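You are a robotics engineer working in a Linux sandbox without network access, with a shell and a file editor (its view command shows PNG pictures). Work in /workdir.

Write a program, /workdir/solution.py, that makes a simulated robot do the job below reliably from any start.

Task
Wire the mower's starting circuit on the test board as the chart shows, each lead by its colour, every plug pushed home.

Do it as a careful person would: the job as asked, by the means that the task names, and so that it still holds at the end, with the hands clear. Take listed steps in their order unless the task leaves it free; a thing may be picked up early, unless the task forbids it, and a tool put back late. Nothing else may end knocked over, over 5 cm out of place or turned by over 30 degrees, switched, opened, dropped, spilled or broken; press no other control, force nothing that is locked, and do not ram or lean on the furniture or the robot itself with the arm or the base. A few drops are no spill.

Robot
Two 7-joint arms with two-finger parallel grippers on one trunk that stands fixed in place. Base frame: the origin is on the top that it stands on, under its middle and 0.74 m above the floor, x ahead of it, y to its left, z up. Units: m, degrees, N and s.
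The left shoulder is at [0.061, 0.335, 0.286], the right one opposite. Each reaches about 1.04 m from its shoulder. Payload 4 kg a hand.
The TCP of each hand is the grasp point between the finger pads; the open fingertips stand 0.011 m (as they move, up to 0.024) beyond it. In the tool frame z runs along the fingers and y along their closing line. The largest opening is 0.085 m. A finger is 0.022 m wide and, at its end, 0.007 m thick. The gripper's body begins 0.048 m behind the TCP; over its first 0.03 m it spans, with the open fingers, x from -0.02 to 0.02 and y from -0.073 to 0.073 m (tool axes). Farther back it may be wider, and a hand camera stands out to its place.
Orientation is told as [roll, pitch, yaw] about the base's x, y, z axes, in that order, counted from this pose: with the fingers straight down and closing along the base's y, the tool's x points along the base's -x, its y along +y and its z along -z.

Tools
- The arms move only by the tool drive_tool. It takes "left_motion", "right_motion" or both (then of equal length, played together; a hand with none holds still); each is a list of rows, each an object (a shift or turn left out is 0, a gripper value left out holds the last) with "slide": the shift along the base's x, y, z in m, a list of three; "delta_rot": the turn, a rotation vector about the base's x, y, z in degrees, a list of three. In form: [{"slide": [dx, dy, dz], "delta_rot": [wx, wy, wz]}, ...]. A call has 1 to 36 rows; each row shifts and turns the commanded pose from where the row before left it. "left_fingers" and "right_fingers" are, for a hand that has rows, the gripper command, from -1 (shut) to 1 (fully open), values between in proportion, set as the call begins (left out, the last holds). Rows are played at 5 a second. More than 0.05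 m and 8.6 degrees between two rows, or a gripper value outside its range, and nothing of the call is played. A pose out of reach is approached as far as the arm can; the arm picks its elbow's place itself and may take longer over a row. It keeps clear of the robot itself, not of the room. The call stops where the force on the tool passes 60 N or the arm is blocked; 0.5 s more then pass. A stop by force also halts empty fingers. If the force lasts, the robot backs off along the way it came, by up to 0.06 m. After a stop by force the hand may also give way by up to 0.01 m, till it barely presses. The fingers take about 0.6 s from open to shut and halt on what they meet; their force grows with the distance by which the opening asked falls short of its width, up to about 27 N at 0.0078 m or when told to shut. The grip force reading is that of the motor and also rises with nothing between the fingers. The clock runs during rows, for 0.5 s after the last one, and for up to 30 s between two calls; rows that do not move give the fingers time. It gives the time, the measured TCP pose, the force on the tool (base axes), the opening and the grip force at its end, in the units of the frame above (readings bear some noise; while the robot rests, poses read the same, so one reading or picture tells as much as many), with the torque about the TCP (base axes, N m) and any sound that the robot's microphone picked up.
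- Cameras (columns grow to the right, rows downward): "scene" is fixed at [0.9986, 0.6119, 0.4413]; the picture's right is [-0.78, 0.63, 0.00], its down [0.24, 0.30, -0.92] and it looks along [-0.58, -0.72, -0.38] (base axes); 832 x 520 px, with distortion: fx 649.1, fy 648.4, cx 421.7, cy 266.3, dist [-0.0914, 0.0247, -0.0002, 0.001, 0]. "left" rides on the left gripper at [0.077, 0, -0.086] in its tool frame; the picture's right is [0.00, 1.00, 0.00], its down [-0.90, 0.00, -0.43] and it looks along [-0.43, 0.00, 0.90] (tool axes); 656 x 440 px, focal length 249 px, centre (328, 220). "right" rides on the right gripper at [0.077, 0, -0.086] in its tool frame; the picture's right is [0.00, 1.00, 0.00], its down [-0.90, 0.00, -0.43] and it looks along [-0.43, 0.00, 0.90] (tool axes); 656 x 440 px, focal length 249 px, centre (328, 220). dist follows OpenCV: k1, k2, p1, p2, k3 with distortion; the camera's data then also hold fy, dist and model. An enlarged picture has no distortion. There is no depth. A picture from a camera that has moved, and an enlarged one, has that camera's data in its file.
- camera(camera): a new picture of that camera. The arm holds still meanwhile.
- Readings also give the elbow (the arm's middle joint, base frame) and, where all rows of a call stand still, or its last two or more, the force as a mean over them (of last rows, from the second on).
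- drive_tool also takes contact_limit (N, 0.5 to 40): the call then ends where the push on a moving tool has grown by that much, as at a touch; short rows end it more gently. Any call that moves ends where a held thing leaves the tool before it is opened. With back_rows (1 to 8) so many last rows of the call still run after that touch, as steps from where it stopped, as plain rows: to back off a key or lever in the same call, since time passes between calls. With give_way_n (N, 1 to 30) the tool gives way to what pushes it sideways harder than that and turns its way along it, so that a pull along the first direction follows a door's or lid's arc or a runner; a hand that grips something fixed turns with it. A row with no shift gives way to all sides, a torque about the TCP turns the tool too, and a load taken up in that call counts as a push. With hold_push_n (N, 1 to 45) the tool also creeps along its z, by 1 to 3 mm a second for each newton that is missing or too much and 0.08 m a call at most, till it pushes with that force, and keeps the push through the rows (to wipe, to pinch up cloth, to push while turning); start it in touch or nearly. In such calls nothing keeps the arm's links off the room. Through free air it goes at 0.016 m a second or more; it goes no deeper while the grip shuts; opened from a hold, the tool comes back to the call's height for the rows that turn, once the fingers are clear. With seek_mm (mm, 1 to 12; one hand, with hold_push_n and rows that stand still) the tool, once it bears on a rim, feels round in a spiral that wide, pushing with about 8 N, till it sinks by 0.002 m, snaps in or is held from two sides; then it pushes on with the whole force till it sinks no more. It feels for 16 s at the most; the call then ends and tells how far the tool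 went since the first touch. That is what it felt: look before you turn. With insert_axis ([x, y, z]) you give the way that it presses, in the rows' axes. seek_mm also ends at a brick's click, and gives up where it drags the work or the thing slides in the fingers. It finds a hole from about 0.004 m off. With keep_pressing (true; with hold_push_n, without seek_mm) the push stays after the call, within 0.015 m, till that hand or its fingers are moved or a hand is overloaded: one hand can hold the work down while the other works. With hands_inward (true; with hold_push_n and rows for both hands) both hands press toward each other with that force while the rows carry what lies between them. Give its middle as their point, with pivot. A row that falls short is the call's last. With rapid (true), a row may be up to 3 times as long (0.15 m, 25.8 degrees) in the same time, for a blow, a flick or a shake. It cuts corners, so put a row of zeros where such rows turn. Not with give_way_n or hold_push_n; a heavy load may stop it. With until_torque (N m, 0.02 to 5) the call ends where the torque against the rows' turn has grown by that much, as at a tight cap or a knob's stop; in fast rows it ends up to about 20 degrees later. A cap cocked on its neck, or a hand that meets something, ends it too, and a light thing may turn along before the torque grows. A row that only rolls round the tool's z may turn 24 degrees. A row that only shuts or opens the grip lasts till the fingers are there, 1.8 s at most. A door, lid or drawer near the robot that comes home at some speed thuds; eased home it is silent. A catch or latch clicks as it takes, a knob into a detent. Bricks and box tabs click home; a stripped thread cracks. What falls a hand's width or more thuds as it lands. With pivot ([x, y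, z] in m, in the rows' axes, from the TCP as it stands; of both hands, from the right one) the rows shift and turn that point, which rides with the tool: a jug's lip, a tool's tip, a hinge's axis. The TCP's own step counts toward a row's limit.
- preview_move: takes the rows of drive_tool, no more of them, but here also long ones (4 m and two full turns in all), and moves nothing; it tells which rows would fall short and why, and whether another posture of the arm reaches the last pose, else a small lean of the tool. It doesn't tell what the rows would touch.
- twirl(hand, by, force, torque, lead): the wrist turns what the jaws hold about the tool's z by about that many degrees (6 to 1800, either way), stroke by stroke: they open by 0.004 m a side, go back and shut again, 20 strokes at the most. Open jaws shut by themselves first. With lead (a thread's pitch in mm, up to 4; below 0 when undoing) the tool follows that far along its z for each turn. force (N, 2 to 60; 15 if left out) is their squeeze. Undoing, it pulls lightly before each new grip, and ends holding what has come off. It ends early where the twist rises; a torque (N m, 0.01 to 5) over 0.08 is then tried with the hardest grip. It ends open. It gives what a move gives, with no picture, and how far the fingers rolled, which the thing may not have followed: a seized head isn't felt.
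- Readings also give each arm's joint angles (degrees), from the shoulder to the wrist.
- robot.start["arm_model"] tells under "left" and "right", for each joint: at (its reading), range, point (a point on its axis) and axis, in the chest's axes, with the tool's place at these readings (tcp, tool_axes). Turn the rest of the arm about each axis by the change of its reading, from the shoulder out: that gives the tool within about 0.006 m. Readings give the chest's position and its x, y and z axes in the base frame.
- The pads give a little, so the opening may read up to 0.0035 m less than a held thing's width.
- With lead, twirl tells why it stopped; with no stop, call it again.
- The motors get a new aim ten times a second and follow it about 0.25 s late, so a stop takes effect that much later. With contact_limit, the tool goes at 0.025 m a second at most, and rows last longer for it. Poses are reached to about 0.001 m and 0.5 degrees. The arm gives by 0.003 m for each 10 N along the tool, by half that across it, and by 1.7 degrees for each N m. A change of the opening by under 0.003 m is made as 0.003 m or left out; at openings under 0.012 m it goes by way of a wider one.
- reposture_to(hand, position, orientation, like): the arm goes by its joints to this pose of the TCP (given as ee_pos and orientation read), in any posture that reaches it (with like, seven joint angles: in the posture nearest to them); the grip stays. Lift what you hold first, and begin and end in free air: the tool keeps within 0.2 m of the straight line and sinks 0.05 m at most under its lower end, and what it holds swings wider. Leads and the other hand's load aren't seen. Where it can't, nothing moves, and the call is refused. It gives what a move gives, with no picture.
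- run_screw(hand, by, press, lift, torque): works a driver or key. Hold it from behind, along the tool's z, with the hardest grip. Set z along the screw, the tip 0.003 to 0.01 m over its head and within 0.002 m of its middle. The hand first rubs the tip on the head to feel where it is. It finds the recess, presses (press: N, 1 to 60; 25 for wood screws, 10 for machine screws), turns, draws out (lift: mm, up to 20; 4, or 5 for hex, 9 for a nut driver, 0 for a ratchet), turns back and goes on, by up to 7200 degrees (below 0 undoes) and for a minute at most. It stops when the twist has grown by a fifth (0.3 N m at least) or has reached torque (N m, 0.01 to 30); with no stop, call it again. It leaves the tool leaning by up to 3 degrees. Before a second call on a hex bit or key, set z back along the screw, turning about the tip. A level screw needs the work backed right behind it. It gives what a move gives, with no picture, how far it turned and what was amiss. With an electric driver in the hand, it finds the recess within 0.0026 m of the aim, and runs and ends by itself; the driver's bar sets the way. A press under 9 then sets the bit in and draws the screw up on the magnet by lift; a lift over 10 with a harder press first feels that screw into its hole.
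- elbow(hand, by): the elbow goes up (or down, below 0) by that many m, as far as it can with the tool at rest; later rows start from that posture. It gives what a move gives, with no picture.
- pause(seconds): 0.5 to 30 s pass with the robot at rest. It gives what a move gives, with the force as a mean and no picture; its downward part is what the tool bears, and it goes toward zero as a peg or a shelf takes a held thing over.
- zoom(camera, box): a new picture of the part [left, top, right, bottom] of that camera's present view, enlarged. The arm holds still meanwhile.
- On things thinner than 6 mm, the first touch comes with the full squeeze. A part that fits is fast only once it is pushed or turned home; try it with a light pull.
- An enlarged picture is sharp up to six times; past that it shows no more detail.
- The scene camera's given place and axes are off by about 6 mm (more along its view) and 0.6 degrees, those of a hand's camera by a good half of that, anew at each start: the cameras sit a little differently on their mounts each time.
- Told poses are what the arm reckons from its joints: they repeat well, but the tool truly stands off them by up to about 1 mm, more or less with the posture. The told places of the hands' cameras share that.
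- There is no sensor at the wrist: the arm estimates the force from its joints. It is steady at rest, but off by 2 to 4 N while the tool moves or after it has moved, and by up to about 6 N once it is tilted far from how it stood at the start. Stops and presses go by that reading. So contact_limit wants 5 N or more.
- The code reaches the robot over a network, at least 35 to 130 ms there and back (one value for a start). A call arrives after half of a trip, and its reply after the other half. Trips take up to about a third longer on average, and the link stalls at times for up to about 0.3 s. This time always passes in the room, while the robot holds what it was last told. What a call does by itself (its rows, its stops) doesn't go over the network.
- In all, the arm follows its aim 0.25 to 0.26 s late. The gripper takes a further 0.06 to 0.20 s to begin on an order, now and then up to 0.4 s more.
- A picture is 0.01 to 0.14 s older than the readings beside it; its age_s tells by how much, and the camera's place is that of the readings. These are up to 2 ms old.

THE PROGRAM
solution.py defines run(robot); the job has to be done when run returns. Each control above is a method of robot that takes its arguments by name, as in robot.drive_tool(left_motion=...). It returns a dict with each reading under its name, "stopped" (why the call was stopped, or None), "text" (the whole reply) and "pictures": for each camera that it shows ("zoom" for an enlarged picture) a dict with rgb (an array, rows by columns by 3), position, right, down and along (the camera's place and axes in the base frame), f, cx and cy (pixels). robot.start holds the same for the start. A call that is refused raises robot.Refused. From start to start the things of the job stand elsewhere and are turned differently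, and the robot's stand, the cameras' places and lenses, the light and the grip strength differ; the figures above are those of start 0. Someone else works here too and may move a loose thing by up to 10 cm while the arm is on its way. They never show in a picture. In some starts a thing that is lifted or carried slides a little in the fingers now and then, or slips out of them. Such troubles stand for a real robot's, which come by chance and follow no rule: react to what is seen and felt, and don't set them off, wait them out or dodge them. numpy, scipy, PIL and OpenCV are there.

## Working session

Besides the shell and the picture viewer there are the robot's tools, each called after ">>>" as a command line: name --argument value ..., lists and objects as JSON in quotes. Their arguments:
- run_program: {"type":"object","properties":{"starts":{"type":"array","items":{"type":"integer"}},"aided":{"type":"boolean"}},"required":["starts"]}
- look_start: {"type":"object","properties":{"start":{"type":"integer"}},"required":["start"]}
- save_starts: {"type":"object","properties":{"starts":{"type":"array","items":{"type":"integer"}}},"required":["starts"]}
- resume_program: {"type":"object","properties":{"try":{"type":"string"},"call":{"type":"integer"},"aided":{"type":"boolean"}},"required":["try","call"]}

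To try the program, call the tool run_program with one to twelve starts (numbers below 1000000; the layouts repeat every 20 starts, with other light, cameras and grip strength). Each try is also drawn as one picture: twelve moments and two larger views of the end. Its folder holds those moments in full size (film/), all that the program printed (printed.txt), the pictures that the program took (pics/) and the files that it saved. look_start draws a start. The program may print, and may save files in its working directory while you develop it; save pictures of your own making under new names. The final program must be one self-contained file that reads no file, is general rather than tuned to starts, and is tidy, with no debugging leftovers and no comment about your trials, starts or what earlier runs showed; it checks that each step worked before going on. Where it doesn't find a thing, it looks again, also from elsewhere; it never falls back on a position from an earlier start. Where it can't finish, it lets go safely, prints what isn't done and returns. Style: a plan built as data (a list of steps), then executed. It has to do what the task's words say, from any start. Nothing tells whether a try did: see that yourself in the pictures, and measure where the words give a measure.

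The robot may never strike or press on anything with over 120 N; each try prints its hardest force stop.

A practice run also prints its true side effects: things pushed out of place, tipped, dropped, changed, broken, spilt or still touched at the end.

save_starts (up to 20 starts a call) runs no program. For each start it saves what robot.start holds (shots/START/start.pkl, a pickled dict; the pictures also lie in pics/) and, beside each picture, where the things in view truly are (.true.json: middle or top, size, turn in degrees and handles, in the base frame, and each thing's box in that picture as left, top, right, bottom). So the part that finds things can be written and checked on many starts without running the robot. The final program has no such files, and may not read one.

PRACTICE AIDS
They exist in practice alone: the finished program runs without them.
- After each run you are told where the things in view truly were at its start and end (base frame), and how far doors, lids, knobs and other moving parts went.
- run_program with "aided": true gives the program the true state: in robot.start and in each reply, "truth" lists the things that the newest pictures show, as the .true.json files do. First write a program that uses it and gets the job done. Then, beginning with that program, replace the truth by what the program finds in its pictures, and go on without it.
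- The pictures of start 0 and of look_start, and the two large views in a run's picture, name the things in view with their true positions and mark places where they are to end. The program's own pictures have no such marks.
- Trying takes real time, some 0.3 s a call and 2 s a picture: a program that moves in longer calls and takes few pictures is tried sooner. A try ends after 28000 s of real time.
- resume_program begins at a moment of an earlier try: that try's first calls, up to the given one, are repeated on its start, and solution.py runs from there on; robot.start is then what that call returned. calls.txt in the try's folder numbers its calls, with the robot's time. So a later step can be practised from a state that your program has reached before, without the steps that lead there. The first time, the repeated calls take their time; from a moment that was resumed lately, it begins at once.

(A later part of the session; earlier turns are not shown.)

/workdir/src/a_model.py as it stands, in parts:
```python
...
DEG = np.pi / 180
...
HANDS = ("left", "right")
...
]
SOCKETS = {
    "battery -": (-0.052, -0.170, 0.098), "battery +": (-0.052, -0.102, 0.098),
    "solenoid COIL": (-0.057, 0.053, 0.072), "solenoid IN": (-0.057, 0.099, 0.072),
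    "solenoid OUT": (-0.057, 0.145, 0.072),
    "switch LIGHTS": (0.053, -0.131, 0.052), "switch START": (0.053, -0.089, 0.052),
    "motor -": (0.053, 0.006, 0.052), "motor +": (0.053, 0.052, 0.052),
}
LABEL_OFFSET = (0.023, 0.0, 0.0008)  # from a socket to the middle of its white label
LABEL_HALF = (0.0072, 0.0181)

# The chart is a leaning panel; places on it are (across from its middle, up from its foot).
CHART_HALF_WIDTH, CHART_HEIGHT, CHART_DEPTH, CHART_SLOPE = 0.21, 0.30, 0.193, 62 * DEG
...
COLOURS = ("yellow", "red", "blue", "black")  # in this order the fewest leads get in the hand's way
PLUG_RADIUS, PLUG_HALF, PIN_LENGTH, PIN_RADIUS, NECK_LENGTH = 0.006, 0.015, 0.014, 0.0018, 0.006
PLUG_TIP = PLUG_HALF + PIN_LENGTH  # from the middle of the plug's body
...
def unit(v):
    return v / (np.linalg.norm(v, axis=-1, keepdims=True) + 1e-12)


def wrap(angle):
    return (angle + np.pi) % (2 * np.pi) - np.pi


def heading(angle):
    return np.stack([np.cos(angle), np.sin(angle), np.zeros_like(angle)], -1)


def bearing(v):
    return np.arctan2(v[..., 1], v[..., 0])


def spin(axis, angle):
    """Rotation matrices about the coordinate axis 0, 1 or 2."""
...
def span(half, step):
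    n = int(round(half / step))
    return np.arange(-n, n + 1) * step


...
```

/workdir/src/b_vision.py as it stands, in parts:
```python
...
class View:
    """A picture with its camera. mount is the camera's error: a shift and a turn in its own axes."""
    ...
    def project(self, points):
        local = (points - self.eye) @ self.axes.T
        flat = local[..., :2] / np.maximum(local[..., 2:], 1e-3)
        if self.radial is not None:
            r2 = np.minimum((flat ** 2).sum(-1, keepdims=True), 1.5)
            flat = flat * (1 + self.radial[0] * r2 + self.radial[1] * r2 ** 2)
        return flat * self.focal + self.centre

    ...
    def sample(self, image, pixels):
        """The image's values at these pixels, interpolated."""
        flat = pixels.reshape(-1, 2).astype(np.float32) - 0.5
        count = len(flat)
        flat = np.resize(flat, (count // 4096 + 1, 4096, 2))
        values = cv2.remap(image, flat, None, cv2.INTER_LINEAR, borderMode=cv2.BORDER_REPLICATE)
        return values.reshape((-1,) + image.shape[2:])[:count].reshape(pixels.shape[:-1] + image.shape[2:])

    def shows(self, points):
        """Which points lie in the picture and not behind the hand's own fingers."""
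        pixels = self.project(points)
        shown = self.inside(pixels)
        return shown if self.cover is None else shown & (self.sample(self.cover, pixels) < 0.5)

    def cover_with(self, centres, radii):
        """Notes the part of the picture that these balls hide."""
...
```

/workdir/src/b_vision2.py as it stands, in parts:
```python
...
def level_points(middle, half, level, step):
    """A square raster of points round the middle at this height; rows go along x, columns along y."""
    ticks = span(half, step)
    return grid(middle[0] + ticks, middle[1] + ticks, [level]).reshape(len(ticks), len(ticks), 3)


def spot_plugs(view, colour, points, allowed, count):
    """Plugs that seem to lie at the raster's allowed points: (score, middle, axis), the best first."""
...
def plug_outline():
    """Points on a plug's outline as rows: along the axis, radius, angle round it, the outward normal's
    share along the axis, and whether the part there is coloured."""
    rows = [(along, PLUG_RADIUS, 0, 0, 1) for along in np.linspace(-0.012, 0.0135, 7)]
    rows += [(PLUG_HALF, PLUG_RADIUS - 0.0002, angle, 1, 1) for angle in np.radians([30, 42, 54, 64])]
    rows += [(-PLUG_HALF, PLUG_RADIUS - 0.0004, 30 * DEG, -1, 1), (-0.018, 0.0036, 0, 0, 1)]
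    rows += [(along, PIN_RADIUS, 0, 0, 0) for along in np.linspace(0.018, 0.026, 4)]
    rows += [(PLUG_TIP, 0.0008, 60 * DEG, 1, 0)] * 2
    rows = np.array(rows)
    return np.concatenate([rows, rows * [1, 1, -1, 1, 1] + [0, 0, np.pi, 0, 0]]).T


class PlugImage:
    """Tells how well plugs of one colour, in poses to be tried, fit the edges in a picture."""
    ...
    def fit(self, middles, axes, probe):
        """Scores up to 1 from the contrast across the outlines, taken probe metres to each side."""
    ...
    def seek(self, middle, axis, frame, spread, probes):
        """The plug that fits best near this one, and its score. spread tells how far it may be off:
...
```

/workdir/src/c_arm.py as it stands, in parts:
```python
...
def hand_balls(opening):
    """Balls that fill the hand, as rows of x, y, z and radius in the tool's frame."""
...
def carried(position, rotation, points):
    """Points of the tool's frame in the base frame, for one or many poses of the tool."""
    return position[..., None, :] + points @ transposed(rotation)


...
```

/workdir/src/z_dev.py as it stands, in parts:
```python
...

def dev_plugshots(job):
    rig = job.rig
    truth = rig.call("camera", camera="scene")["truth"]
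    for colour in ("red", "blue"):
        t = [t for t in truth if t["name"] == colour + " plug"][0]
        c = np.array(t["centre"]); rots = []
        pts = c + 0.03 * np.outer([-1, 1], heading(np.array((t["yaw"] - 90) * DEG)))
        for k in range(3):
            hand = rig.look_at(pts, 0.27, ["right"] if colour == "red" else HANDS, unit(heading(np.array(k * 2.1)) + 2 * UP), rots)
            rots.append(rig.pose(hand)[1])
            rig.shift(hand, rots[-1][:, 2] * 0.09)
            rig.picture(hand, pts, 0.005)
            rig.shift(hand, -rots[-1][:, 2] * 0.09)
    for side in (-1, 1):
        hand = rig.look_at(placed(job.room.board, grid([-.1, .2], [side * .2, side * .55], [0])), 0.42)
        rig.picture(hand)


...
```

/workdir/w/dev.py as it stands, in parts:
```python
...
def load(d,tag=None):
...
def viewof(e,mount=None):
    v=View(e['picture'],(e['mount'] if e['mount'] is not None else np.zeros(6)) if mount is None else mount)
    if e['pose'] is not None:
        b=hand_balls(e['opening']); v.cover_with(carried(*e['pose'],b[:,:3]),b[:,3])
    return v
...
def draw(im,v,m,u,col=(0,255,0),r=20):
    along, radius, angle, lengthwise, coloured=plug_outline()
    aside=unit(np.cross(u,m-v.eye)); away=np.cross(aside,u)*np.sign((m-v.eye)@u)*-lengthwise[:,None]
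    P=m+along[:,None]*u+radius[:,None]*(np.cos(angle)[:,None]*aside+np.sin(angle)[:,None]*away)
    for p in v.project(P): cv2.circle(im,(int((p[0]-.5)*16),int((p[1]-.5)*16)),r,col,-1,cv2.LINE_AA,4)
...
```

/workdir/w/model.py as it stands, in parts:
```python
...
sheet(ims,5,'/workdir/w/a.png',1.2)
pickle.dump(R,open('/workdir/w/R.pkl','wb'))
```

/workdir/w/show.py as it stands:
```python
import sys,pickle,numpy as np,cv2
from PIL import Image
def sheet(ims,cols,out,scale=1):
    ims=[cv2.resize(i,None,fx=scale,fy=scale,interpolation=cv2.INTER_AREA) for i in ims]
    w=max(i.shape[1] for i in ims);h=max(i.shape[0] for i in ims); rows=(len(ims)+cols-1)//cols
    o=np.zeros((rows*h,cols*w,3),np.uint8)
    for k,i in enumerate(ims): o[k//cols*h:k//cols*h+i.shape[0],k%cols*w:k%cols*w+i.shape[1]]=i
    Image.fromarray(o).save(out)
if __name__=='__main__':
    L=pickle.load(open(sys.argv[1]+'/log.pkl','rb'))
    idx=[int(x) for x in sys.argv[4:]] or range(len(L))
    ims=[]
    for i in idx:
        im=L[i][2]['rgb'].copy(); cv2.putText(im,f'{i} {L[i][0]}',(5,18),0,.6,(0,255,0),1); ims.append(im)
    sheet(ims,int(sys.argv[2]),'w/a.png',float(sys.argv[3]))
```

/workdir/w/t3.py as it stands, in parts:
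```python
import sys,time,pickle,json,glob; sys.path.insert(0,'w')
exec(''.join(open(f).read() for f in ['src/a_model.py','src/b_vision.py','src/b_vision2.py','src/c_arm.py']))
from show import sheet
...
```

View /workdir/w/a.png

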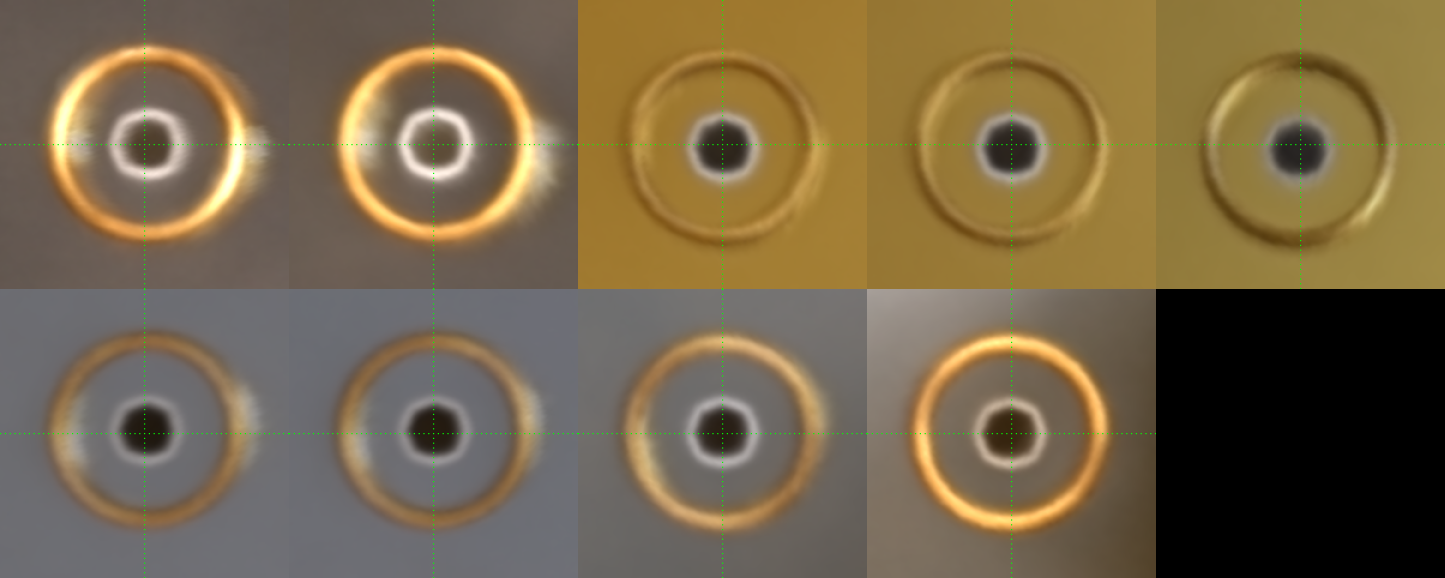

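```bash
cd /workdir; python3 - <<'E'
s=open('src/a_model.py').read()
a=s.index('SOCKETS = {'); b=s.index('# The chart is a leaning')
s=s[:a]+'''SOCKETS = {
    "battery -": (-0.0521, -0.1698, 0.098), "battery +": (-0.0521, -0.1018, 0.098),
    "solenoid COIL": (-0.0567, 0.053, 0.072), "solenoid IN": (-0.0567, 0.099, 0.072),
    "solenoid OUT": (-0.0567, 0.145, 0.072),
    "switch LIGHTS": (0.0528, -0.1309, 0.052), "switch START": (0.0528, -0.0889, 0.052),
    "motor -": (0.053, 0.0059, 0.052), "motor +": (0.053, 0.0519, 0.052),
}
LABEL_OFFSET = (0.023, 0.0, 0.00025)  # from a socket to the middle of its white label
LABEL_HALF = (0.0071, 0.0181)

'''+s[b:]
open('src/a_model.py','w').write(s)
E
cat > w/prof.py <<'E'
from dev import *
R=pickle.load(open('/workdir/w/R.pkl','rb')); ims=[]
for ri,d in enumerate(sorted(glob.glob('/workdir/runs/013_*'))):
    L=[e for e in load(d,'dev_plugshots') if e['hand']!='scene'][:6]; truth=[e for e in load(d,'dev_plugshots')][0]['truth']
    for colour,es in (('red',L[:3]),('blue',L[3:])):
        t=[t for t in truth if t['name']==colour+' plug'][0]; yaw=(t['yaw']-90)*DEG; F=spin(2,yaw); u=F[:,0]; m=np.array(t['centre'])-.004*u
        for e in es:
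            h=HANDS.index(e['hand']); v=viewof(e,R[ri,3+6*h:9+6*h])
            mm,uu,sc=PlugImage(v,colour).seek(m,u,F,(.002,.002,.0002,.1,.005),(.002,.001,.0004,.00015))
            print(colour,(mm-m)@F*1000,(uu@F)[1:]/DEG,round(sc,2),round(v.focal[0]/np.linalg.norm(m-v.eye)/1000,1),'px/mm', round(np.degrees(np.arccos(unit(m-v.eye)@uu))))
            side=unit(np.cross(uu,mm-v.eye)); pts=mm+span(.036,.00005)[None,:,None]*uu+span(.008,.00005)[:,None,None]*side
            im=v.sample(v.rgb,v.project(pts)).astype(np.uint8).copy()
            for k in range(0,1441,20): im[:8 if k%100-20 else 24,k]=(0,255,0)
            for k in range(0,321,20): im[k,::12]=(0,255,0)
            ims.append((abs(unit(m-v.eye)@uu),im))
sheet([i for _,i in sorted(ims,key=lambda x:x[0])[:3]],1,'/workdir/w/a.png',1.25)
E
python3 w/prof.py
```

```text
red [-0.2971  0.0499 -0.019 ] [1.4755 0.1237] 0.41 7.1 px/mm 122
red [-0.1461  0.4047 -0.0272] [-0.1445 -0.0351] 0.43 8.3 px/mm 82
red [-0.6055 -0.5986 -0.0296] [ 0.2888 -0.0653] 0.5 8.3 px/mm 72
blue [-0.1359 -0.2474 -0.0185] [1.1907 0.0934] 0.24 6.8 px/mm 123
blue [ 0.9449 -0.3799  0.0197] [-0.7359 -0.0183] 0.37 8.3 px/mm 75
blue [ 0.4044 -0.5035 -0.0362] [-0.8215 -0.0665] 0.44 8.3 px/mm 80
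red [-0.56    0.3807 -0.0176] [-0.444   0.0355] 0.47 6.7 px/mm 119
red [-0.5817  0.9721 -0.0363] [-0.2447 -0.053 ] 0.49 8.0 px/mm 65
red [-0.1945  0.1971 -0.0491] [ 0.0483 -0.0641] 0.49 8.3 px/mm 80
blue [-1.4513  0.7261 -0.0388] [1.5549 0.0336] 0.26 6.9 px/mm 122
blue [-0.2094  0.5688 -0.0005] [-0.7744 -0.0548] 0.36 7.4 px/mm 73
blue [-0.2288  0.3769 -0.0574] [-0.3015 -0.048 ] 0.4 8.2 px/mm 91
red [-0.7815 -0.1639 -0.0452] [0.1019 0.1578] 0.37 7.0 px/mm 122
red [-0.1607 -0.4007 -0.0175] [-0.6369 -0.0866] 0.48 8.3 px/mm 70
red [-0.0821 -0.1372 -0.0577] [-0.1752 -0.0668] 0.46 8.3 px/mm 73
blue [-1.1503 -0.5126 -0.0838] [-0.3619  0.1191] 0.48 7.1 px/mm 121
blue [-1.0229 -0.2424 -0.0808] [ 0.1535 -0.1311] 0.42 8.2 px/mm 84
blue [-1.0836 -0.5845 -0.0275] [-1.3971 -0.0398] 0.4 8.3 px/mm 80
red [ 0.4123  0.8068 -0.0306] [1.0846 0.0634] 0.46 6.6 px/mm 119
red [ 0.1644  1.1797 -0.0114] [ 0.3695 -0.0473] 0.5 7.7 px/mm 63
red [ 0.2226  0.9676 -0.0077] [ 0.2554 -0.0692] 0.46 8.2 px/mm 82
blue [ 0.0248  0.9681 -0.0356] [1.6443 0.1081] 0.28 6.8 px/mm 123
blue [-0.0271  1.3302 -0.0298] [ 1.1465 -0.0994] 0.35 7.7 px/mm 76
blue [0.1313 1.0514 0.0647] [-1.0564 -0.032 ] 0.41 8.3 px/mm 75
```

View /workdir/w/a.png

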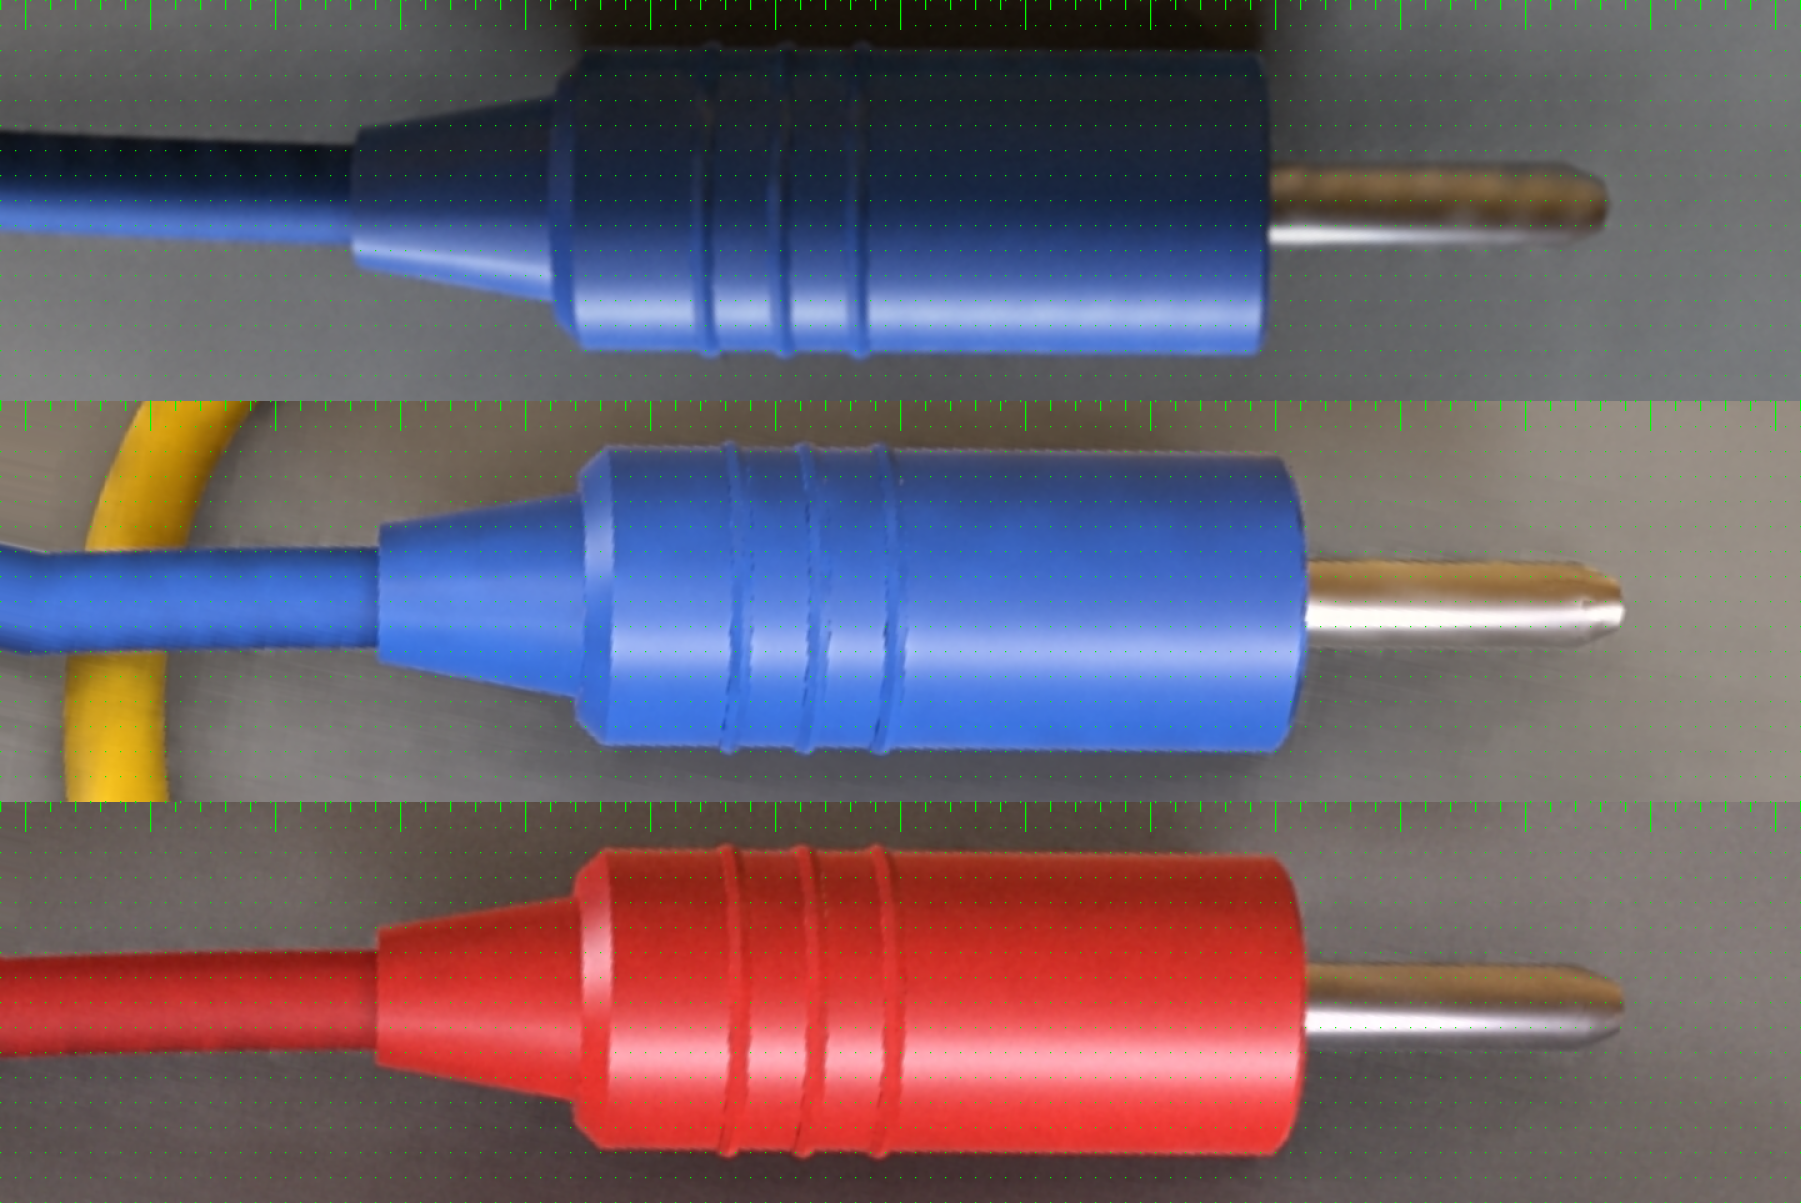

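```bash
cd /workdir; python3 - <<'E'
s=open('src/a_model.py').read()
a=s.index('PLUG_RADIUS, PLUG_HALF'); b=s.index('OPEN = ')
s=s[:a]+'''PLUG_RADIUS, PLUG_FACE, PLUG_TIP = 0.006, 0.015, 0.029  # its face and its pin's tip, from its middle
'''+s[b:]
open('src/a_model.py','w').write(s)
s=open('src/b_vision2.py').read()
a=s.index('    rows = [(along, PLUG_RADIUS'); b=s.index('    rows = np.array(rows)')
s=s[:a]+'''    rows = [(along, PLUG_RADIUS, 0, 0, 1) for along in (-0.01, -0.0055, -0.0025, 0.002, 0.006, 0.01, 0.013)]
    rows += [(PLUG_FACE, 0.0055, angle, 1, 1) for angle in np.radians([25, 40, 52, 62])]
    rows += [(-0.013, 0.005, 20 * DEG, -1, 1), (-0.015, 0.0037, 0, 0, 1), (-0.019, 0.0031, 0, 0, 1)]
    rows += [(along, 0.0017, 0, 0, 0) for along in (0.018, 0.021, 0.024, 0.0265)]
    rows += [(PLUG_TIP, 0.0007, 60 * DEG, 1, 0)] * 2
'''+s[b:]
s+='''def find_plugs(view, colour, points, allowed):
    """The plugs of this colour that lie at the raster's allowed points: (score, middle, axis), the best first."""
    image, plugs = PlugImage(view, colour), []
    for contrast, middle, axis in spot_plugs(view, colour, points, allowed, 5):
        fits = [image.seek(middle, way, spin(2, bearing(way)), (0.003, 0.0015, 0.0005, 0.12, 0.04), (0.0015, 0.0007))
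                for way in (axis, -axis)]
        middle, axis, score = max(fits, key=lambda fit: fit[2])
        if all(np.linalg.norm(middle - plug[1]) > 0.011 for plug in plugs):
            plugs.append((score, middle, axis, contrast))
    return sorted(plugs, key=lambda plug: -plug[0])


'''
open('src/b_vision2.py','w').write(s)
E
cat > w/t4.py <<'E'
from dev import *
import json
cases=[]
for d in sorted(glob.glob('/workdir/runs/013_*')):
    L=load(d,'dev_plugshots')
    for e in L[-2:]: cases.append((d[-8:],viewof(e),L[0]['truth']+e['truth'],e['board']))
for s in range(0,40,2):
    st=pickle.load(open(f'/workdir/shots/{s}/start.pkl','rb'))
    for h in HANDS:
        v=View(st['pictures'][h]); b=hand_balls(.085); R=Rotation.from_euler('xyz',st[h+'_orientation'],degrees=True).as_matrix()*[-1,1,-1]
        v.cover_with(carried(np.array(st[h+'_ee_pos']),R,b[:,:3]),b[:,3])
        cases.append((f'{s}{h[0]}',v,json.load(open(f'/workdir/shots/{s}/pics/000_{h}.true.json'))['things']+json.load(open(f'/workdir/shots/{s}/pics/000_scene.true.json'))['things'],None))
T=[];Fa=[];t0=time.time();ims=[]
for name,v,truth,board in cases:
    mid=v.eye+v.axes[2]*(-v.eye[2]/v.axes[2,2]); pts=level_points(mid,.33,.006,.0015); im=v.rgb.astype(np.uint8).copy(); bad=False
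    for c in COLOURS:
        tr={tuple(t['centre']):t['yaw'] for t in truth if t['name']==c+' plug'}
        tr=[(np.array(k)-.004*heading(np.array((y-90)*DEG)),(y-90)*DEG) for k,y in tr.items()]
        vis=[t for t in tr if v.shows(t[0]+np.outer([-.03,0,.03],heading(np.array(t[1])))).all() and np.abs(t[0]-mid)[:2].max()<.3]
        if not vis and board is None: continue
        f=find_plugs(v,c,pts,np.ones(pts.shape[:2],bool))
        for sc,m,u,con in f:
            d=[np.linalg.norm(m-t[0]) for t in tr]
            if d and min(d)<.015:
                t=tr[int(np.argmin(d))]; T.append((sc,con,min(d),abs(wrap(bearing(u)-t[1]))/DEG))
                if T[-1][3]>15 or sc<.3: print(name,c,'weak',T[-1]); draw(im,v,m,u,(255,0,255),12); bad=True
            else:
                Fa.append((sc,con))
                if sc>.27: print(name,c,'false',round(sc,2),round(con,2),m); draw(im,v,m,u,(0,255,0),12); bad=True
        for t in vis:
            if not any(np.linalg.norm(p[1]-t[0])<.015 for p in f): print(name,c,'missed',t[0]); draw(im,v,t[0],heading(np.array(t[1])),(0,255,255),12); bad=True
    if bad: ims.append(im)
print(len(T),np.percentile(T,[0,5,25,50,95,100],axis=0)); print(len(Fa),np.percentile(Fa,[50,90,99,100],axis=0),time.time()-t0)
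if ims: sheet(ims[:9],3,'/workdir/w/a.png',.95)
E
python3 w/t4.py
```

```text
3_start1 yellow false 0.55 0.35 [ 0.1347 -0.7469  0.0061]
3_start1 yellow false 0.47 0.34 [ 0.1366 -0.709   0.0062]
3_start1 yellow false 0.45 0.35 [ 0.2849 -0.7209  0.0062]
3_start1 yellow false 0.38 0.3 [ 0.27   -0.7345  0.006 ]
3_start1 yellow false 0.31 0.3 [ 0.1821 -0.8043  0.0059]
3_start1 red false 0.47 0.52 [ 0.4799 -0.5178  0.006 ]
3_start1 red false 0.4 0.39 [ 0.3171 -0.5633  0.0059]
3_start1 blue false 0.58 0.57 [ 0.1736 -0.7627  0.006 ]
3_start1 blue false 0.5 0.47 [ 0.1422 -0.7315  0.0061]
3_start1 blue false 0.48 0.33 [ 0.1538 -0.7623  0.0059]
3_start1 blue false 0.48 0.33 [ 0.1243 -0.7618  0.0059]
3_start1 blue false 0.37 0.31 [ 0.3925 -0.5528  0.0061]
3_start1 black false 0.56 0.55 [ 0.3913 -0.1832  0.0062]
3_start1 black false 0.52 0.46 [ 0.3906 -0.2226  0.006 ]
3_start1 black false 0.46 0.52 [ 0.2782 -0.2408  0.006 ]
3_start1 black false 0.44 0.44 [ 0.2967 -0.2523  0.006 ]
3_start1 black false 0.42 0.42 [ 0.3595 -0.2119  0.0059]
3_start1 black missed [ 0.4151 -0.427   0.006 ]
3_start1 black missed [ 0.4281 -0.381   0.006 ]
3_start1 yellow false 0.66 0.95 [0.2835 0.4239 0.006 ]
3_start1 yellow false 0.59 0.86 [0.2829 0.4612 0.006 ]
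3_start1 yellow false 0.57 0.8 [0.337  0.5286 0.0061]
3_start1 red false 0.51 0.21 [0.282  0.4239 0.006 ]
3_start1 red false 0.4 0.23 [0.5173 0.4792 0.006 ]
3_start1 red false 0.39 0.2 [0.5045 0.3277 0.006 ]
3_start1 red false 0.34 0.22 [0.455  0.1644 0.006 ]
3_start1 red false 0.33 0.2 [0.4934 0.1575 0.0059]
3_start1 blue false 0.52 0.57 [ 0.3401 -0.0484  0.006 ]
3_start1 blue false 0.49 0.66 [0.3285 0.0288 0.0058]
3_start1 blue false 0.49 0.55 [0.3394 0.0048 0.006 ]
3_start1 black false 0.47 0.64 [0.4683 0.0596 0.0059]
3_start1 black false 0.46 0.59 [0.4218 0.5574 0.006 ]
3_start1 black false 0.45 0.73 [0.5319 0.4904 0.0058]
3_start1 black false 0.38 0.99 [ 0.1984 -0.0449  0.0059]
_start10 yellow false 0.31 0.21 [ 0.2751 -0.6968  0.0062]
_start10 yellow false 0.3 0.24 [ 0.1883 -0.6987  0.006 ]
_start10 yellow false 0.29 0.2 [ 0.19   -0.7988  0.006 ]
_start10 red false 0.39 0.51 [ 0.1578 -0.7918  0.0059]
_start10 red false 0.31 0.48 [ 0.1154 -0.8256  0.006 ]
_start10 blue false 0.42 0.25 [ 0.2098 -0.617   0.006 ]
_start10 blue false 0.38 0.25 [ 0.1642 -0.6259  0.0062]
_start10 blue false 0.34 0.3 [ 0.2315 -0.7482  0.006 ]
_start10 blue false 0.31 0.24 [ 0.2588 -0.8924  0.006 ]
_start10 blue false 0.3 0.25 [ 0.1584 -1.1868  0.006 ]
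_start10 black false 0.48 0.61 [ 0.2101 -0.6301  0.0061]
_start10 black false 0.44 0.51 [ 0.2099 -0.5881  0.006 ]
_start10 black false 0.43 0.54 [ 0.1673 -0.7816  0.006 ]
_start10 black false 0.42 0.46 [ 0.1432 -0.6851  0.006 ]
_start10 black false 0.42 0.58 [ 0.1663 -0.7162  0.006 ]
_start10 black missed [ 0.2133 -0.7944  0.006 ]
_start10 black missed [ 0.2323 -0.7504  0.006 ]
_start10 yellow false 0.61 0.83 [0.165  0.1304 0.0059]
_start10 yellow false 0.6 1.01 [0.0809 0.0256 0.006 ]
_start10 yellow false 0.58 0.93 [0.1034 0.1318 0.0058]
_start10 yellow false 0.56 0.74 [0.0801 0.048  0.0061]
_start10 yellow false 0.55 0.72 [0.1165 0.1315 0.0062]
_start10 yellow missed [ 0.2462 -0.0867  0.006 ]
_start10 yellow missed [ 0.2612 -0.0417  0.006 ]
_start10 red false 0.45 0.2 [0.0932 0.1298 0.0062]
_start10 blue false 0.49 0.56 [ 0.1403 -0.4482  0.0059]
_start10 blue false 0.45 0.62 [ 0.1237 -0.372   0.006 ]
_start10 blue false 0.44 0.51 [ 0.139  -0.4071  0.0059]
_start10 black false 0.52 0.76 [ 0.1698 -0.0113  0.006 ]
_start10 black false 0.48 0.52 [ 0.1516 -0.0079  0.006 ]
_start10 black false 0.47 0.62 [ 0.1348 -0.0092  0.0059]
_start10 black false 0.45 0.6 [ 0.2649 -0.3416  0.0058]
_start10 black false 0.43 0.61 [0.3258 0.0938 0.0059]
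_start14 yellow false 0.33 0.2 [ 0.3088 -0.6802  0.006 ]
_start14 yellow false 0.27 0.21 [ 0.2872 -0.7018  0.006 ]
_start14 red false 0.34 0.44 [ 0.0952 -0.8745  0.0059]
_start14 blue false 0.33 0.24 [ 0.2396 -0.9158  0.006 ]
_start14 blue false 0.3 0.23 [ 0.2516 -0.8706  0.006 ]
_start14 blue false 0.28 0.27 [ 0.2481 -0.658   0.0061]
_start14 blue false 0.28 0.23 [ 0.2835 -0.6825  0.0059]
_start14 blue false 0.28 0.23 [ 0.398  -0.9526  0.006 ]
_start14 black weak (0.46853139196222215, 0.6004459857940674, 0.0033408209365493246, 174.65396221844458)
_start14 black false 0.46 0.45 [ 0.174  -0.7655  0.0059]
_start14 black false 0.44 0.5 [ 0.1796 -0.804   0.0061]
_start14 black false 0.44 0.47 [ 0.1957 -0.7577  0.0058]
_start14 yellow false 0.54 0.88 [0.1739 0.1291 0.0059]
_start14 yellow false 0.53 0.86 [0.1395 0.1298 0.0062]
_start14 yellow false 0.52 1.1 [0.0854 0.0213 0.006 ]
_start14 yellow false 0.52 0.95 [0.1092 0.1296 0.0059]
_start14 yellow false 0.46 0.94 [0.0871 0.1185 0.0061]
_start14 yellow missed [ 0.3603 -0.1245  0.006 ]
_start14 yellow missed [ 0.3433 -0.0795  0.006 ]
_start14 red false 0.39 0.21 [0.3127 0.092  0.006 ]
_start14 red false 0.38 0.23 [0.1092 0.1295 0.0059]
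_start14 red false 0.32 0.21 [ 0.1618 -0.1848  0.006 ]
_start14 blue false 0.48 0.85 [ 0.1616 -0.3942  0.0061]
_start14 blue false 0.47 0.93 [ 0.1654 -0.4477  0.0059]
_start14 blue false 0.41 0.7 [ 0.1456 -0.3705  0.006 ]
_start14 black false 0.45 0.62 [ 0.0997 -0.3724  0.0062]
_start14 black false 0.45 0.53 [ 0.2452 -0.3975  0.0061]
_start14 black false 0.44 0.51 [0.3422 0.0974 0.006 ]
_start14 black false 0.4 0.61 [0.2357 0.1614 0.0059]
_start14 black false 0.37 0.53 [0.2102 0.1545 0.006 ]
_start29 yellow false 0.38 0.2 [ 0.6856 -0.8907  0.0058]
_start29 yellow false 0.37 0.21 [ 0.661  -0.8878  0.0063]
_start29 yellow false 0.32 0.21 [ 0.1619 -0.6946  0.0061]
_start29 red false 0.4 0.55 [ 0.176  -0.8094  0.006 ]
_start29 red false 0.39 0.46 [ 0.2024 -0.8117  0.006 ]
_start29 blue false 0.44 0.3 [ 0.2359 -0.8115  0.006 ]
_start29 blue false 0.39 0.21 [ 0.2097 -0.6167  0.006 ]
_start29 blue false 0.39 0.27 [ 0.2228 -0.8084  0.0059]
_start29 blue false 0.31 0.2 [ 0.3386 -0.8779  0.006 ]
_start29 black false 0.34 0.4 [ 0.1557 -0.8076  0.006 ]
_start29 black false 0.33 0.44 [ 0.1372 -0.8012  0.0061]
_start29 black false 0.29 0.4 [ 0.0892 -0.7924  0.006 ]
_start29 yellow false 0.54 1.17 [0.0849 0.0225 0.0059]
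_start29 yellow false 0.54 0.92 [0.1084 0.131  0.0058]
_start29 yellow false 0.52 0.88 [0.0861 0.1067 0.0058]
_start29 red false 0.4 0.27 [ 0.297  -0.2396  0.006 ]
_start29 red false 0.38 0.24 [ 0.2919 -0.2229  0.006 ]
_start29 red false 0.35 0.24 [ 0.2773 -0.2394  0.0061]
_start29 red false 0.34 0.24 [ 0.3354 -0.3137  0.006 ]
_start29 red false 0.31 0.22 [ 0.3086 -0.3427  0.0058]
_start29 blue false 0.54 0.87 [ 0.162  -0.3928  0.0061]
_start29 blue false 0.47 0.65 [ 0.3069 -0.2724  0.0061]
_start29 blue false 0.46 0.86 [ 0.162  -0.4474  0.006 ]
_start29 black false 0.5 0.85 [ 0.1005 -0.3709  0.0062]
_start29 black false 0.49 0.61 [ 0.287  -0.3413  0.006 ]
_start29 black false 0.46 0.56 [0.3281 0.0886 0.0057]
_start29 black false 0.46 0.56 [0.2364 0.1614 0.0058]
_start29 black false 0.44 0.63 [0.2179 0.1578 0.006 ]
0l yellow false 0.36 0.76 [0.3662 0.3158 0.0062]
0l blue false 0.51 0.86 [ 0.3632 -0.0801  0.006 ]
0l blue false 0.5 0.73 [0.3636 0.0472 0.0059]
0l blue false 0.46 0.95 [ 0.3662 -0.0104  0.0059]
0r red false 0.28 0.57 [ 0.3918 -0.5222  0.0059]
0r black false 0.35 0.45 [ 0.4191 -0.3779  0.006 ]
0r black false 0.3 0.49 [ 0.3949 -0.3145  0.0061]
2r blue false 0.4 0.44 [ 0.3314 -0.3156  0.0062]
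2r blue false 0.36 0.45 [ 0.3266 -0.2678  0.006 ]
2r blue false 0.34 0.4 [ 0.3611 -0.2842  0.006 ]
4l yellow false 0.44 0.7 [0.3126 0.2847 0.0057]
4l blue false 0.49 0.74 [ 0.3746 -0.0713  0.006 ]
4l blue false 0.48 0.77 [ 0.3748 -0.0277  0.006 ]
4l blue false 0.44 0.68 [0.4947 0.1296 0.0059]
4r red false 0.33 0.57 [ 0.4155 -0.4152  0.006 ]
4r red false 0.31 0.56 [ 0.3948 -0.4203  0.006 ]
4r black false 0.35 0.47 [ 0.3723 -0.3579  0.0059]
4r black false 0.33 0.45 [ 0.3928 -0.1865  0.0062]
4r black false 0.32 0.5 [ 0.3965 -0.1687  0.006 ]
4r black false 0.3 0.48 [ 0.4002 -0.1541  0.0059]
4r black missed [ 0.549  -0.4165  0.006 ]
6r red false 0.4 0.42 [ 0.1428 -0.8034  0.006 ]
6r red false 0.39 0.47 [-0.0415 -0.7093  0.006 ]
6r black false 0.59 0.87 [ 0.3139 -0.3817  0.0061]
6r black false 0.41 0.87 [-0.0566 -0.8673  0.0061]
6r black false 0.4 0.79 [-0.0546 -0.8519  0.0061]
6r black false 0.33 0.84 [-0.1259 -0.7645  0.006 ]
6r black missed [ 0.337  -0.7889  0.006 ]
6r black missed [ 0.339  -0.7409  0.006 ]
8l blue false 0.27 0.51 [ 0.206  -0.2152  0.0061]
8r black false 0.46 0.54 [ 0.2922 -0.7235  0.006 ]
8r black false 0.36 0.55 [ 0.2881 -0.31    0.0059]
8r black false 0.29 0.62 [ 0.2662 -0.732   0.0059]
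8r black false 0.27 0.9 [ 0.2655 -0.3892  0.006 ]
8r black missed [ 0.376  -0.7333  0.006 ]
8r black missed [ 0.372  -0.6853  0.006 ]
10l yellow false 0.48 0.54 [0.1988 0.1142 0.006 ]
10l yellow false 0.29 0.89 [0.1852 0.1295 0.006 ]
10l blue false 0.44 0.47 [ 0.2697 -0.2537  0.006 ]
10l blue false 0.33 0.49 [ 0.2229 -0.2536  0.0062]
10l blue false 0.27 0.47 [ 0.1861 -0.1988  0.0058]
12l yellow false 0.43 0.98 [0.2865 0.5198 0.0059]
12l yellow false 0.42 0.71 [0.289  0.5822 0.0061]
12l yellow false 0.37 0.74 [0.2861 0.5571 0.0059]
12l blue false 0.48 0.74 [0.3734 0.1326 0.006 ]
12l blue false 0.47 0.84 [0.3715 0.0643 0.006 ]
12l blue false 0.45 0.81 [0.373  0.0106 0.006 ]
12r red false 0.48 0.51 [ 0.7339 -0.2422  0.006 ]
12r red false 0.37 0.51 [ 0.3976 -0.4565  0.0055]
12r red false 0.31 0.52 [ 0.3796 -0.4176  0.0061]
12r black false 0.48 0.91 [0.4811 0.11   0.006 ]
12r black false 0.47 0.78 [0.5021 0.1149 0.006 ]
12r black false 0.47 0.75 [ 0.4117 -0.1854  0.006 ]
12r black false 0.45 0.74 [ 0.4114 -0.0718  0.006 ]
12r black false 0.31 0.75 [ 0.2715 -0.2499  0.0059]
12r black missed [ 0.431  -0.2905  0.006 ]
12r black missed [ 0.425  -0.2425  0.006 ]
14r red false 0.3 0.78 [-0.1143 -0.6142  0.0062]
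14r black false 0.42 1.04 [-0.0986 -0.7394  0.0061]
14r black false 0.4 0.88 [-0.0858 -0.6546  0.006 ]
14r black false 0.4 0.86 [-0.0778 -0.6076  0.0059]
14r black false 0.4 0.83 [-0.089  -0.7329  0.0061]
14r black missed [ 0.364  -0.8059  0.006 ]
16l yellow false 0.28 0.48 [ 0.2218 -0.0511  0.0061]
16l blue false 0.42 0.57 [ 0.7256 -0.1687  0.006 ]
16l blue false 0.33 0.71 [ 0.2137 -0.1756  0.0059]
16l blue false 0.31 0.57 [ 0.236  -0.175   0.0059]
16r blue false 0.34 0.41 [ 0.2946 -0.1436  0.0064]
16r blue false 0.32 0.46 [ 0.2735 -0.1523  0.0059]
16r blue false 0.3 0.54 [ 0.2554 -0.1525  0.0055]
16r black false 0.66 0.75 [ 0.6309 -0.6872  0.0062]
16r black false 0.47 1.01 [ 0.2564 -0.3058  0.006 ]
16r black false 0.42 0.94 [ 0.2551 -0.1767  0.006 ]
16r black false 0.42 0.83 [ 0.2669 -0.1789  0.0061]
16r black missed [ 0.2821 -0.6423  0.006 ]
18l blue false 0.46 0.59 [ 0.7023 -0.1757  0.006 ]
18l blue false 0.38 0.52 [ 0.7208 -0.1793  0.0059]
18l blue false 0.31 0.51 [ 0.23   -0.065   0.0061]
18r red false 0.32 0.49 [ 0.1218 -0.8713  0.0061]
18r black false 0.57 0.75 [ 0.1588 -0.6176  0.006 ]
18r black false 0.55 0.87 [ 0.1399 -0.6175  0.006 ]
18r black false 0.53 0.77 [ 0.2294 -0.4428  0.006 ]
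18r black false 0.51 0.95 [ 0.1044 -0.3651  0.0058]
18r black missed [ 0.3252 -0.6569  0.006 ]
20l yellow false 0.4 0.71 [0.3888 0.3104 0.0058]
20l yellow false 0.34 0.75 [0.3674 0.3169 0.0063]
20l yellow false 0.32 0.72 [0.3626 0.2661 0.0062]
20l blue false 0.38 0.51 [0.3866 0.1389 0.0059]
20l blue false 0.38 0.54 [0.387  0.1987 0.0061]
20l blue false 0.37 0.59 [0.3723 0.2058 0.0059]
20r red false 0.35 0.52 [ 0.3798 -0.5366  0.0062]
20r black false 0.47 0.67 [ 0.4082 -0.2726  0.006 ]
20r black false 0.46 0.71 [ 0.3748 -0.3194  0.006 ]
20r black false 0.46 0.76 [0.4982 0.0116 0.006 ]
20r black false 0.45 0.87 [0.4767 0.0109 0.0058]
20r black false 0.43 0.66 [ 0.3647 -0.373   0.0059]
20r black missed [ 0.531  -0.4024  0.006 ]
20r black missed [ 0.539  -0.3544  0.006 ]
22r blue false 0.4 0.46 [ 0.335  -0.3099  0.0061]
22r blue false 0.29 0.38 [ 0.3098 -0.2746  0.006 ]
22r blue false 0.28 0.39 [ 0.3278 -0.2942  0.006 ]
24l yellow false 0.44 0.81 [0.3209 0.2813 0.0057]
24l yellow false 0.4 0.77 [0.3293 0.2346 0.0061]
24l blue weak (0.6139772798322247, 0.9900259971618652, 0.004888922288098299, 175.3741019871834)
24l blue false 0.51 0.79 [ 0.3782 -0.0794  0.006 ]
24l blue false 0.49 0.87 [ 0.3776 -0.0175  0.0059]
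24l blue false 0.44 0.76 [0.5038 0.1206 0.006 ]
24r red false 0.34 0.62 [ 0.3981 -0.419   0.006 ]
24r red false 0.34 0.56 [ 0.4167 -0.4189  0.006 ]
24r black false 0.39 0.48 [ 0.4008 -0.131   0.0061]
24r black weak (0.3865954998950621, 0.47207483649253845, 0.008676141301140063, 173.08660098031257)
24r black false 0.38 0.48 [ 0.4005 -0.2008  0.006 ]
24r black false 0.34 0.48 [ 0.4764 -0.1103  0.0059]
26l yellow false 0.28 0.57 [ 0.2279 -0.146   0.006 ]
26r red false 0.41 0.59 [-0.0466 -0.649   0.006 ]
26r black false 0.46 0.85 [-0.0059 -0.7712  0.006 ]
26r black false 0.33 1.0 [-0.0634 -0.7703  0.0059]
26r black missed [ 0.337  -0.7889  0.006 ]
26r black missed [ 0.339  -0.7409  0.006 ]
28r black false 0.57 0.6 [ 0.6321 -0.3891  0.0063]
28r black false 0.49 0.66 [ 0.2977 -0.7196  0.0059]
28r black false 0.46 0.69 [ 0.3141 -0.7087  0.0059]
28r black false 0.33 0.57 [ 0.2813 -0.7562  0.0059]
28r black missed [ 0.376  -0.7333  0.006 ]
28r black missed [ 0.372  -0.6853  0.006 ]
30r red false 0.41 0.65 [-0.0408 -0.644   0.006 ]
30r black false 0.51 1.02 [-0.0057 -0.7733  0.0058]
30r black false 0.35 0.86 [-0.1061 -0.7945  0.006 ]
30r black false 0.32 1.11 [-0.0622 -0.7635  0.006 ]
30r black false 0.28 1.11 [-0.056  -0.7893  0.006 ]
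30r black missed [ 0.2133 -0.7944  0.006 ]
30r black missed [ 0.2323 -0.7504  0.006 ]
32l yellow false 0.48 0.72 [0.377  0.4998 0.006 ]
32l yellow false 0.46 0.6 [0.3526 0.4994 0.006 ]
32l yellow false 0.44 0.64 [0.3119 0.4975 0.006 ]
32l blue false 0.49 0.66 [0.3818 0.0296 0.006 ]
32l blue false 0.46 0.62 [0.3818 0.086  0.006 ]
32l blue false 0.43 0.6 [0.3812 0.1393 0.006 ]
32r red false 0.49 0.5 [ 0.5392 -0.3873  0.0059]
32r red false 0.37 0.49 [ 0.3698 -0.4332  0.0062]
32r red false 0.34 0.5 [ 0.3941 -0.4185  0.0062]
32r black false 0.62 0.89 [0.4799 0.1076 0.0062]
32r black false 0.52 0.76 [0.5015 0.1081 0.0059]
32r black false 0.51 0.72 [ 0.4066 -0.1865  0.006 ]
32r black false 0.48 0.74 [ 0.4072 -0.0774  0.006 ]
32r black false 0.39 0.68 [ 0.2475 -0.3138  0.0058]
32r black missed [ 0.431  -0.2905  0.006 ]
32r black missed [ 0.425  -0.2425  0.006 ]
34l yellow false 0.3 0.73 [ 0.2682 -0.1014  0.006 ]
34l yellow false 0.29 0.71 [ 0.2694 -0.1527  0.006 ]
34r red false 0.36 0.55 [ 0.0963 -0.8722  0.0058]
34r black false 0.53 0.66 [ 0.2206 -0.647   0.0062]
34r black weak (0.48870526209461784, 0.5909606218338013, 0.0031863027206764922, 176.70790614528576)
34r black false 0.44 0.7 [ 0.2187 -0.5323  0.0059]
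34r black false 0.41 0.49 [ 0.1878 -0.7592  0.006 ]
34r black missed [ 0.364  -0.8059  0.006 ]
36r red false 0.48 0.57 [ 0.203 -0.829  0.006]
36r black false 0.6 0.7 [ 0.3941 -0.5592  0.0063]
36r black false 0.43 0.65 [ 0.1035 -0.6173  0.006 ]
36r black false 0.4 0.6 [ 0.0894 -0.6697  0.0061]
36r black false 0.35 0.58 [ 0.075 -0.631  0.006]
36r black missed [ 0.2821 -0.6423  0.006 ]
38r red false 0.55 0.5 [ 0.5571 -0.585   0.0061]
38r red false 0.5 0.47 [ 0.3014 -0.8167  0.006 ]
38r red false 0.46 0.47 [ 0.6247 -0.5723  0.0061]
38r black false 0.51 0.69 [ 0.2252 -0.5548  0.006 ]
38r black false 0.5 0.71 [ 0.1422 -0.6151  0.006 ]
38r black false 0.49 0.83 [ 0.2249 -0.446   0.0059]
38r black false 0.42 0.72 [ 0.105  -0.3582  0.006 ]
38r black missed [ 0.3122 -0.7029  0.006 ]
133 [[  0.3866   0.4357   0.0002   0.0272]
 [  0.4354   0.4988   0.0007   0.1271]
 [  0.5175   0.6601   0.002    0.4625]
 [  0.5717   0.8498   0.0042   0.9942]
 [  0.6538   1.2      0.0134   5.8797]
 [  0.6794   1.2      0.0144 176.7079]]
280 [[0.4092 0.5719]
 [0.5203 0.8824]
 [0.6093 1.1038]
 [0.6616 1.1746]] 229.03641033172607
```

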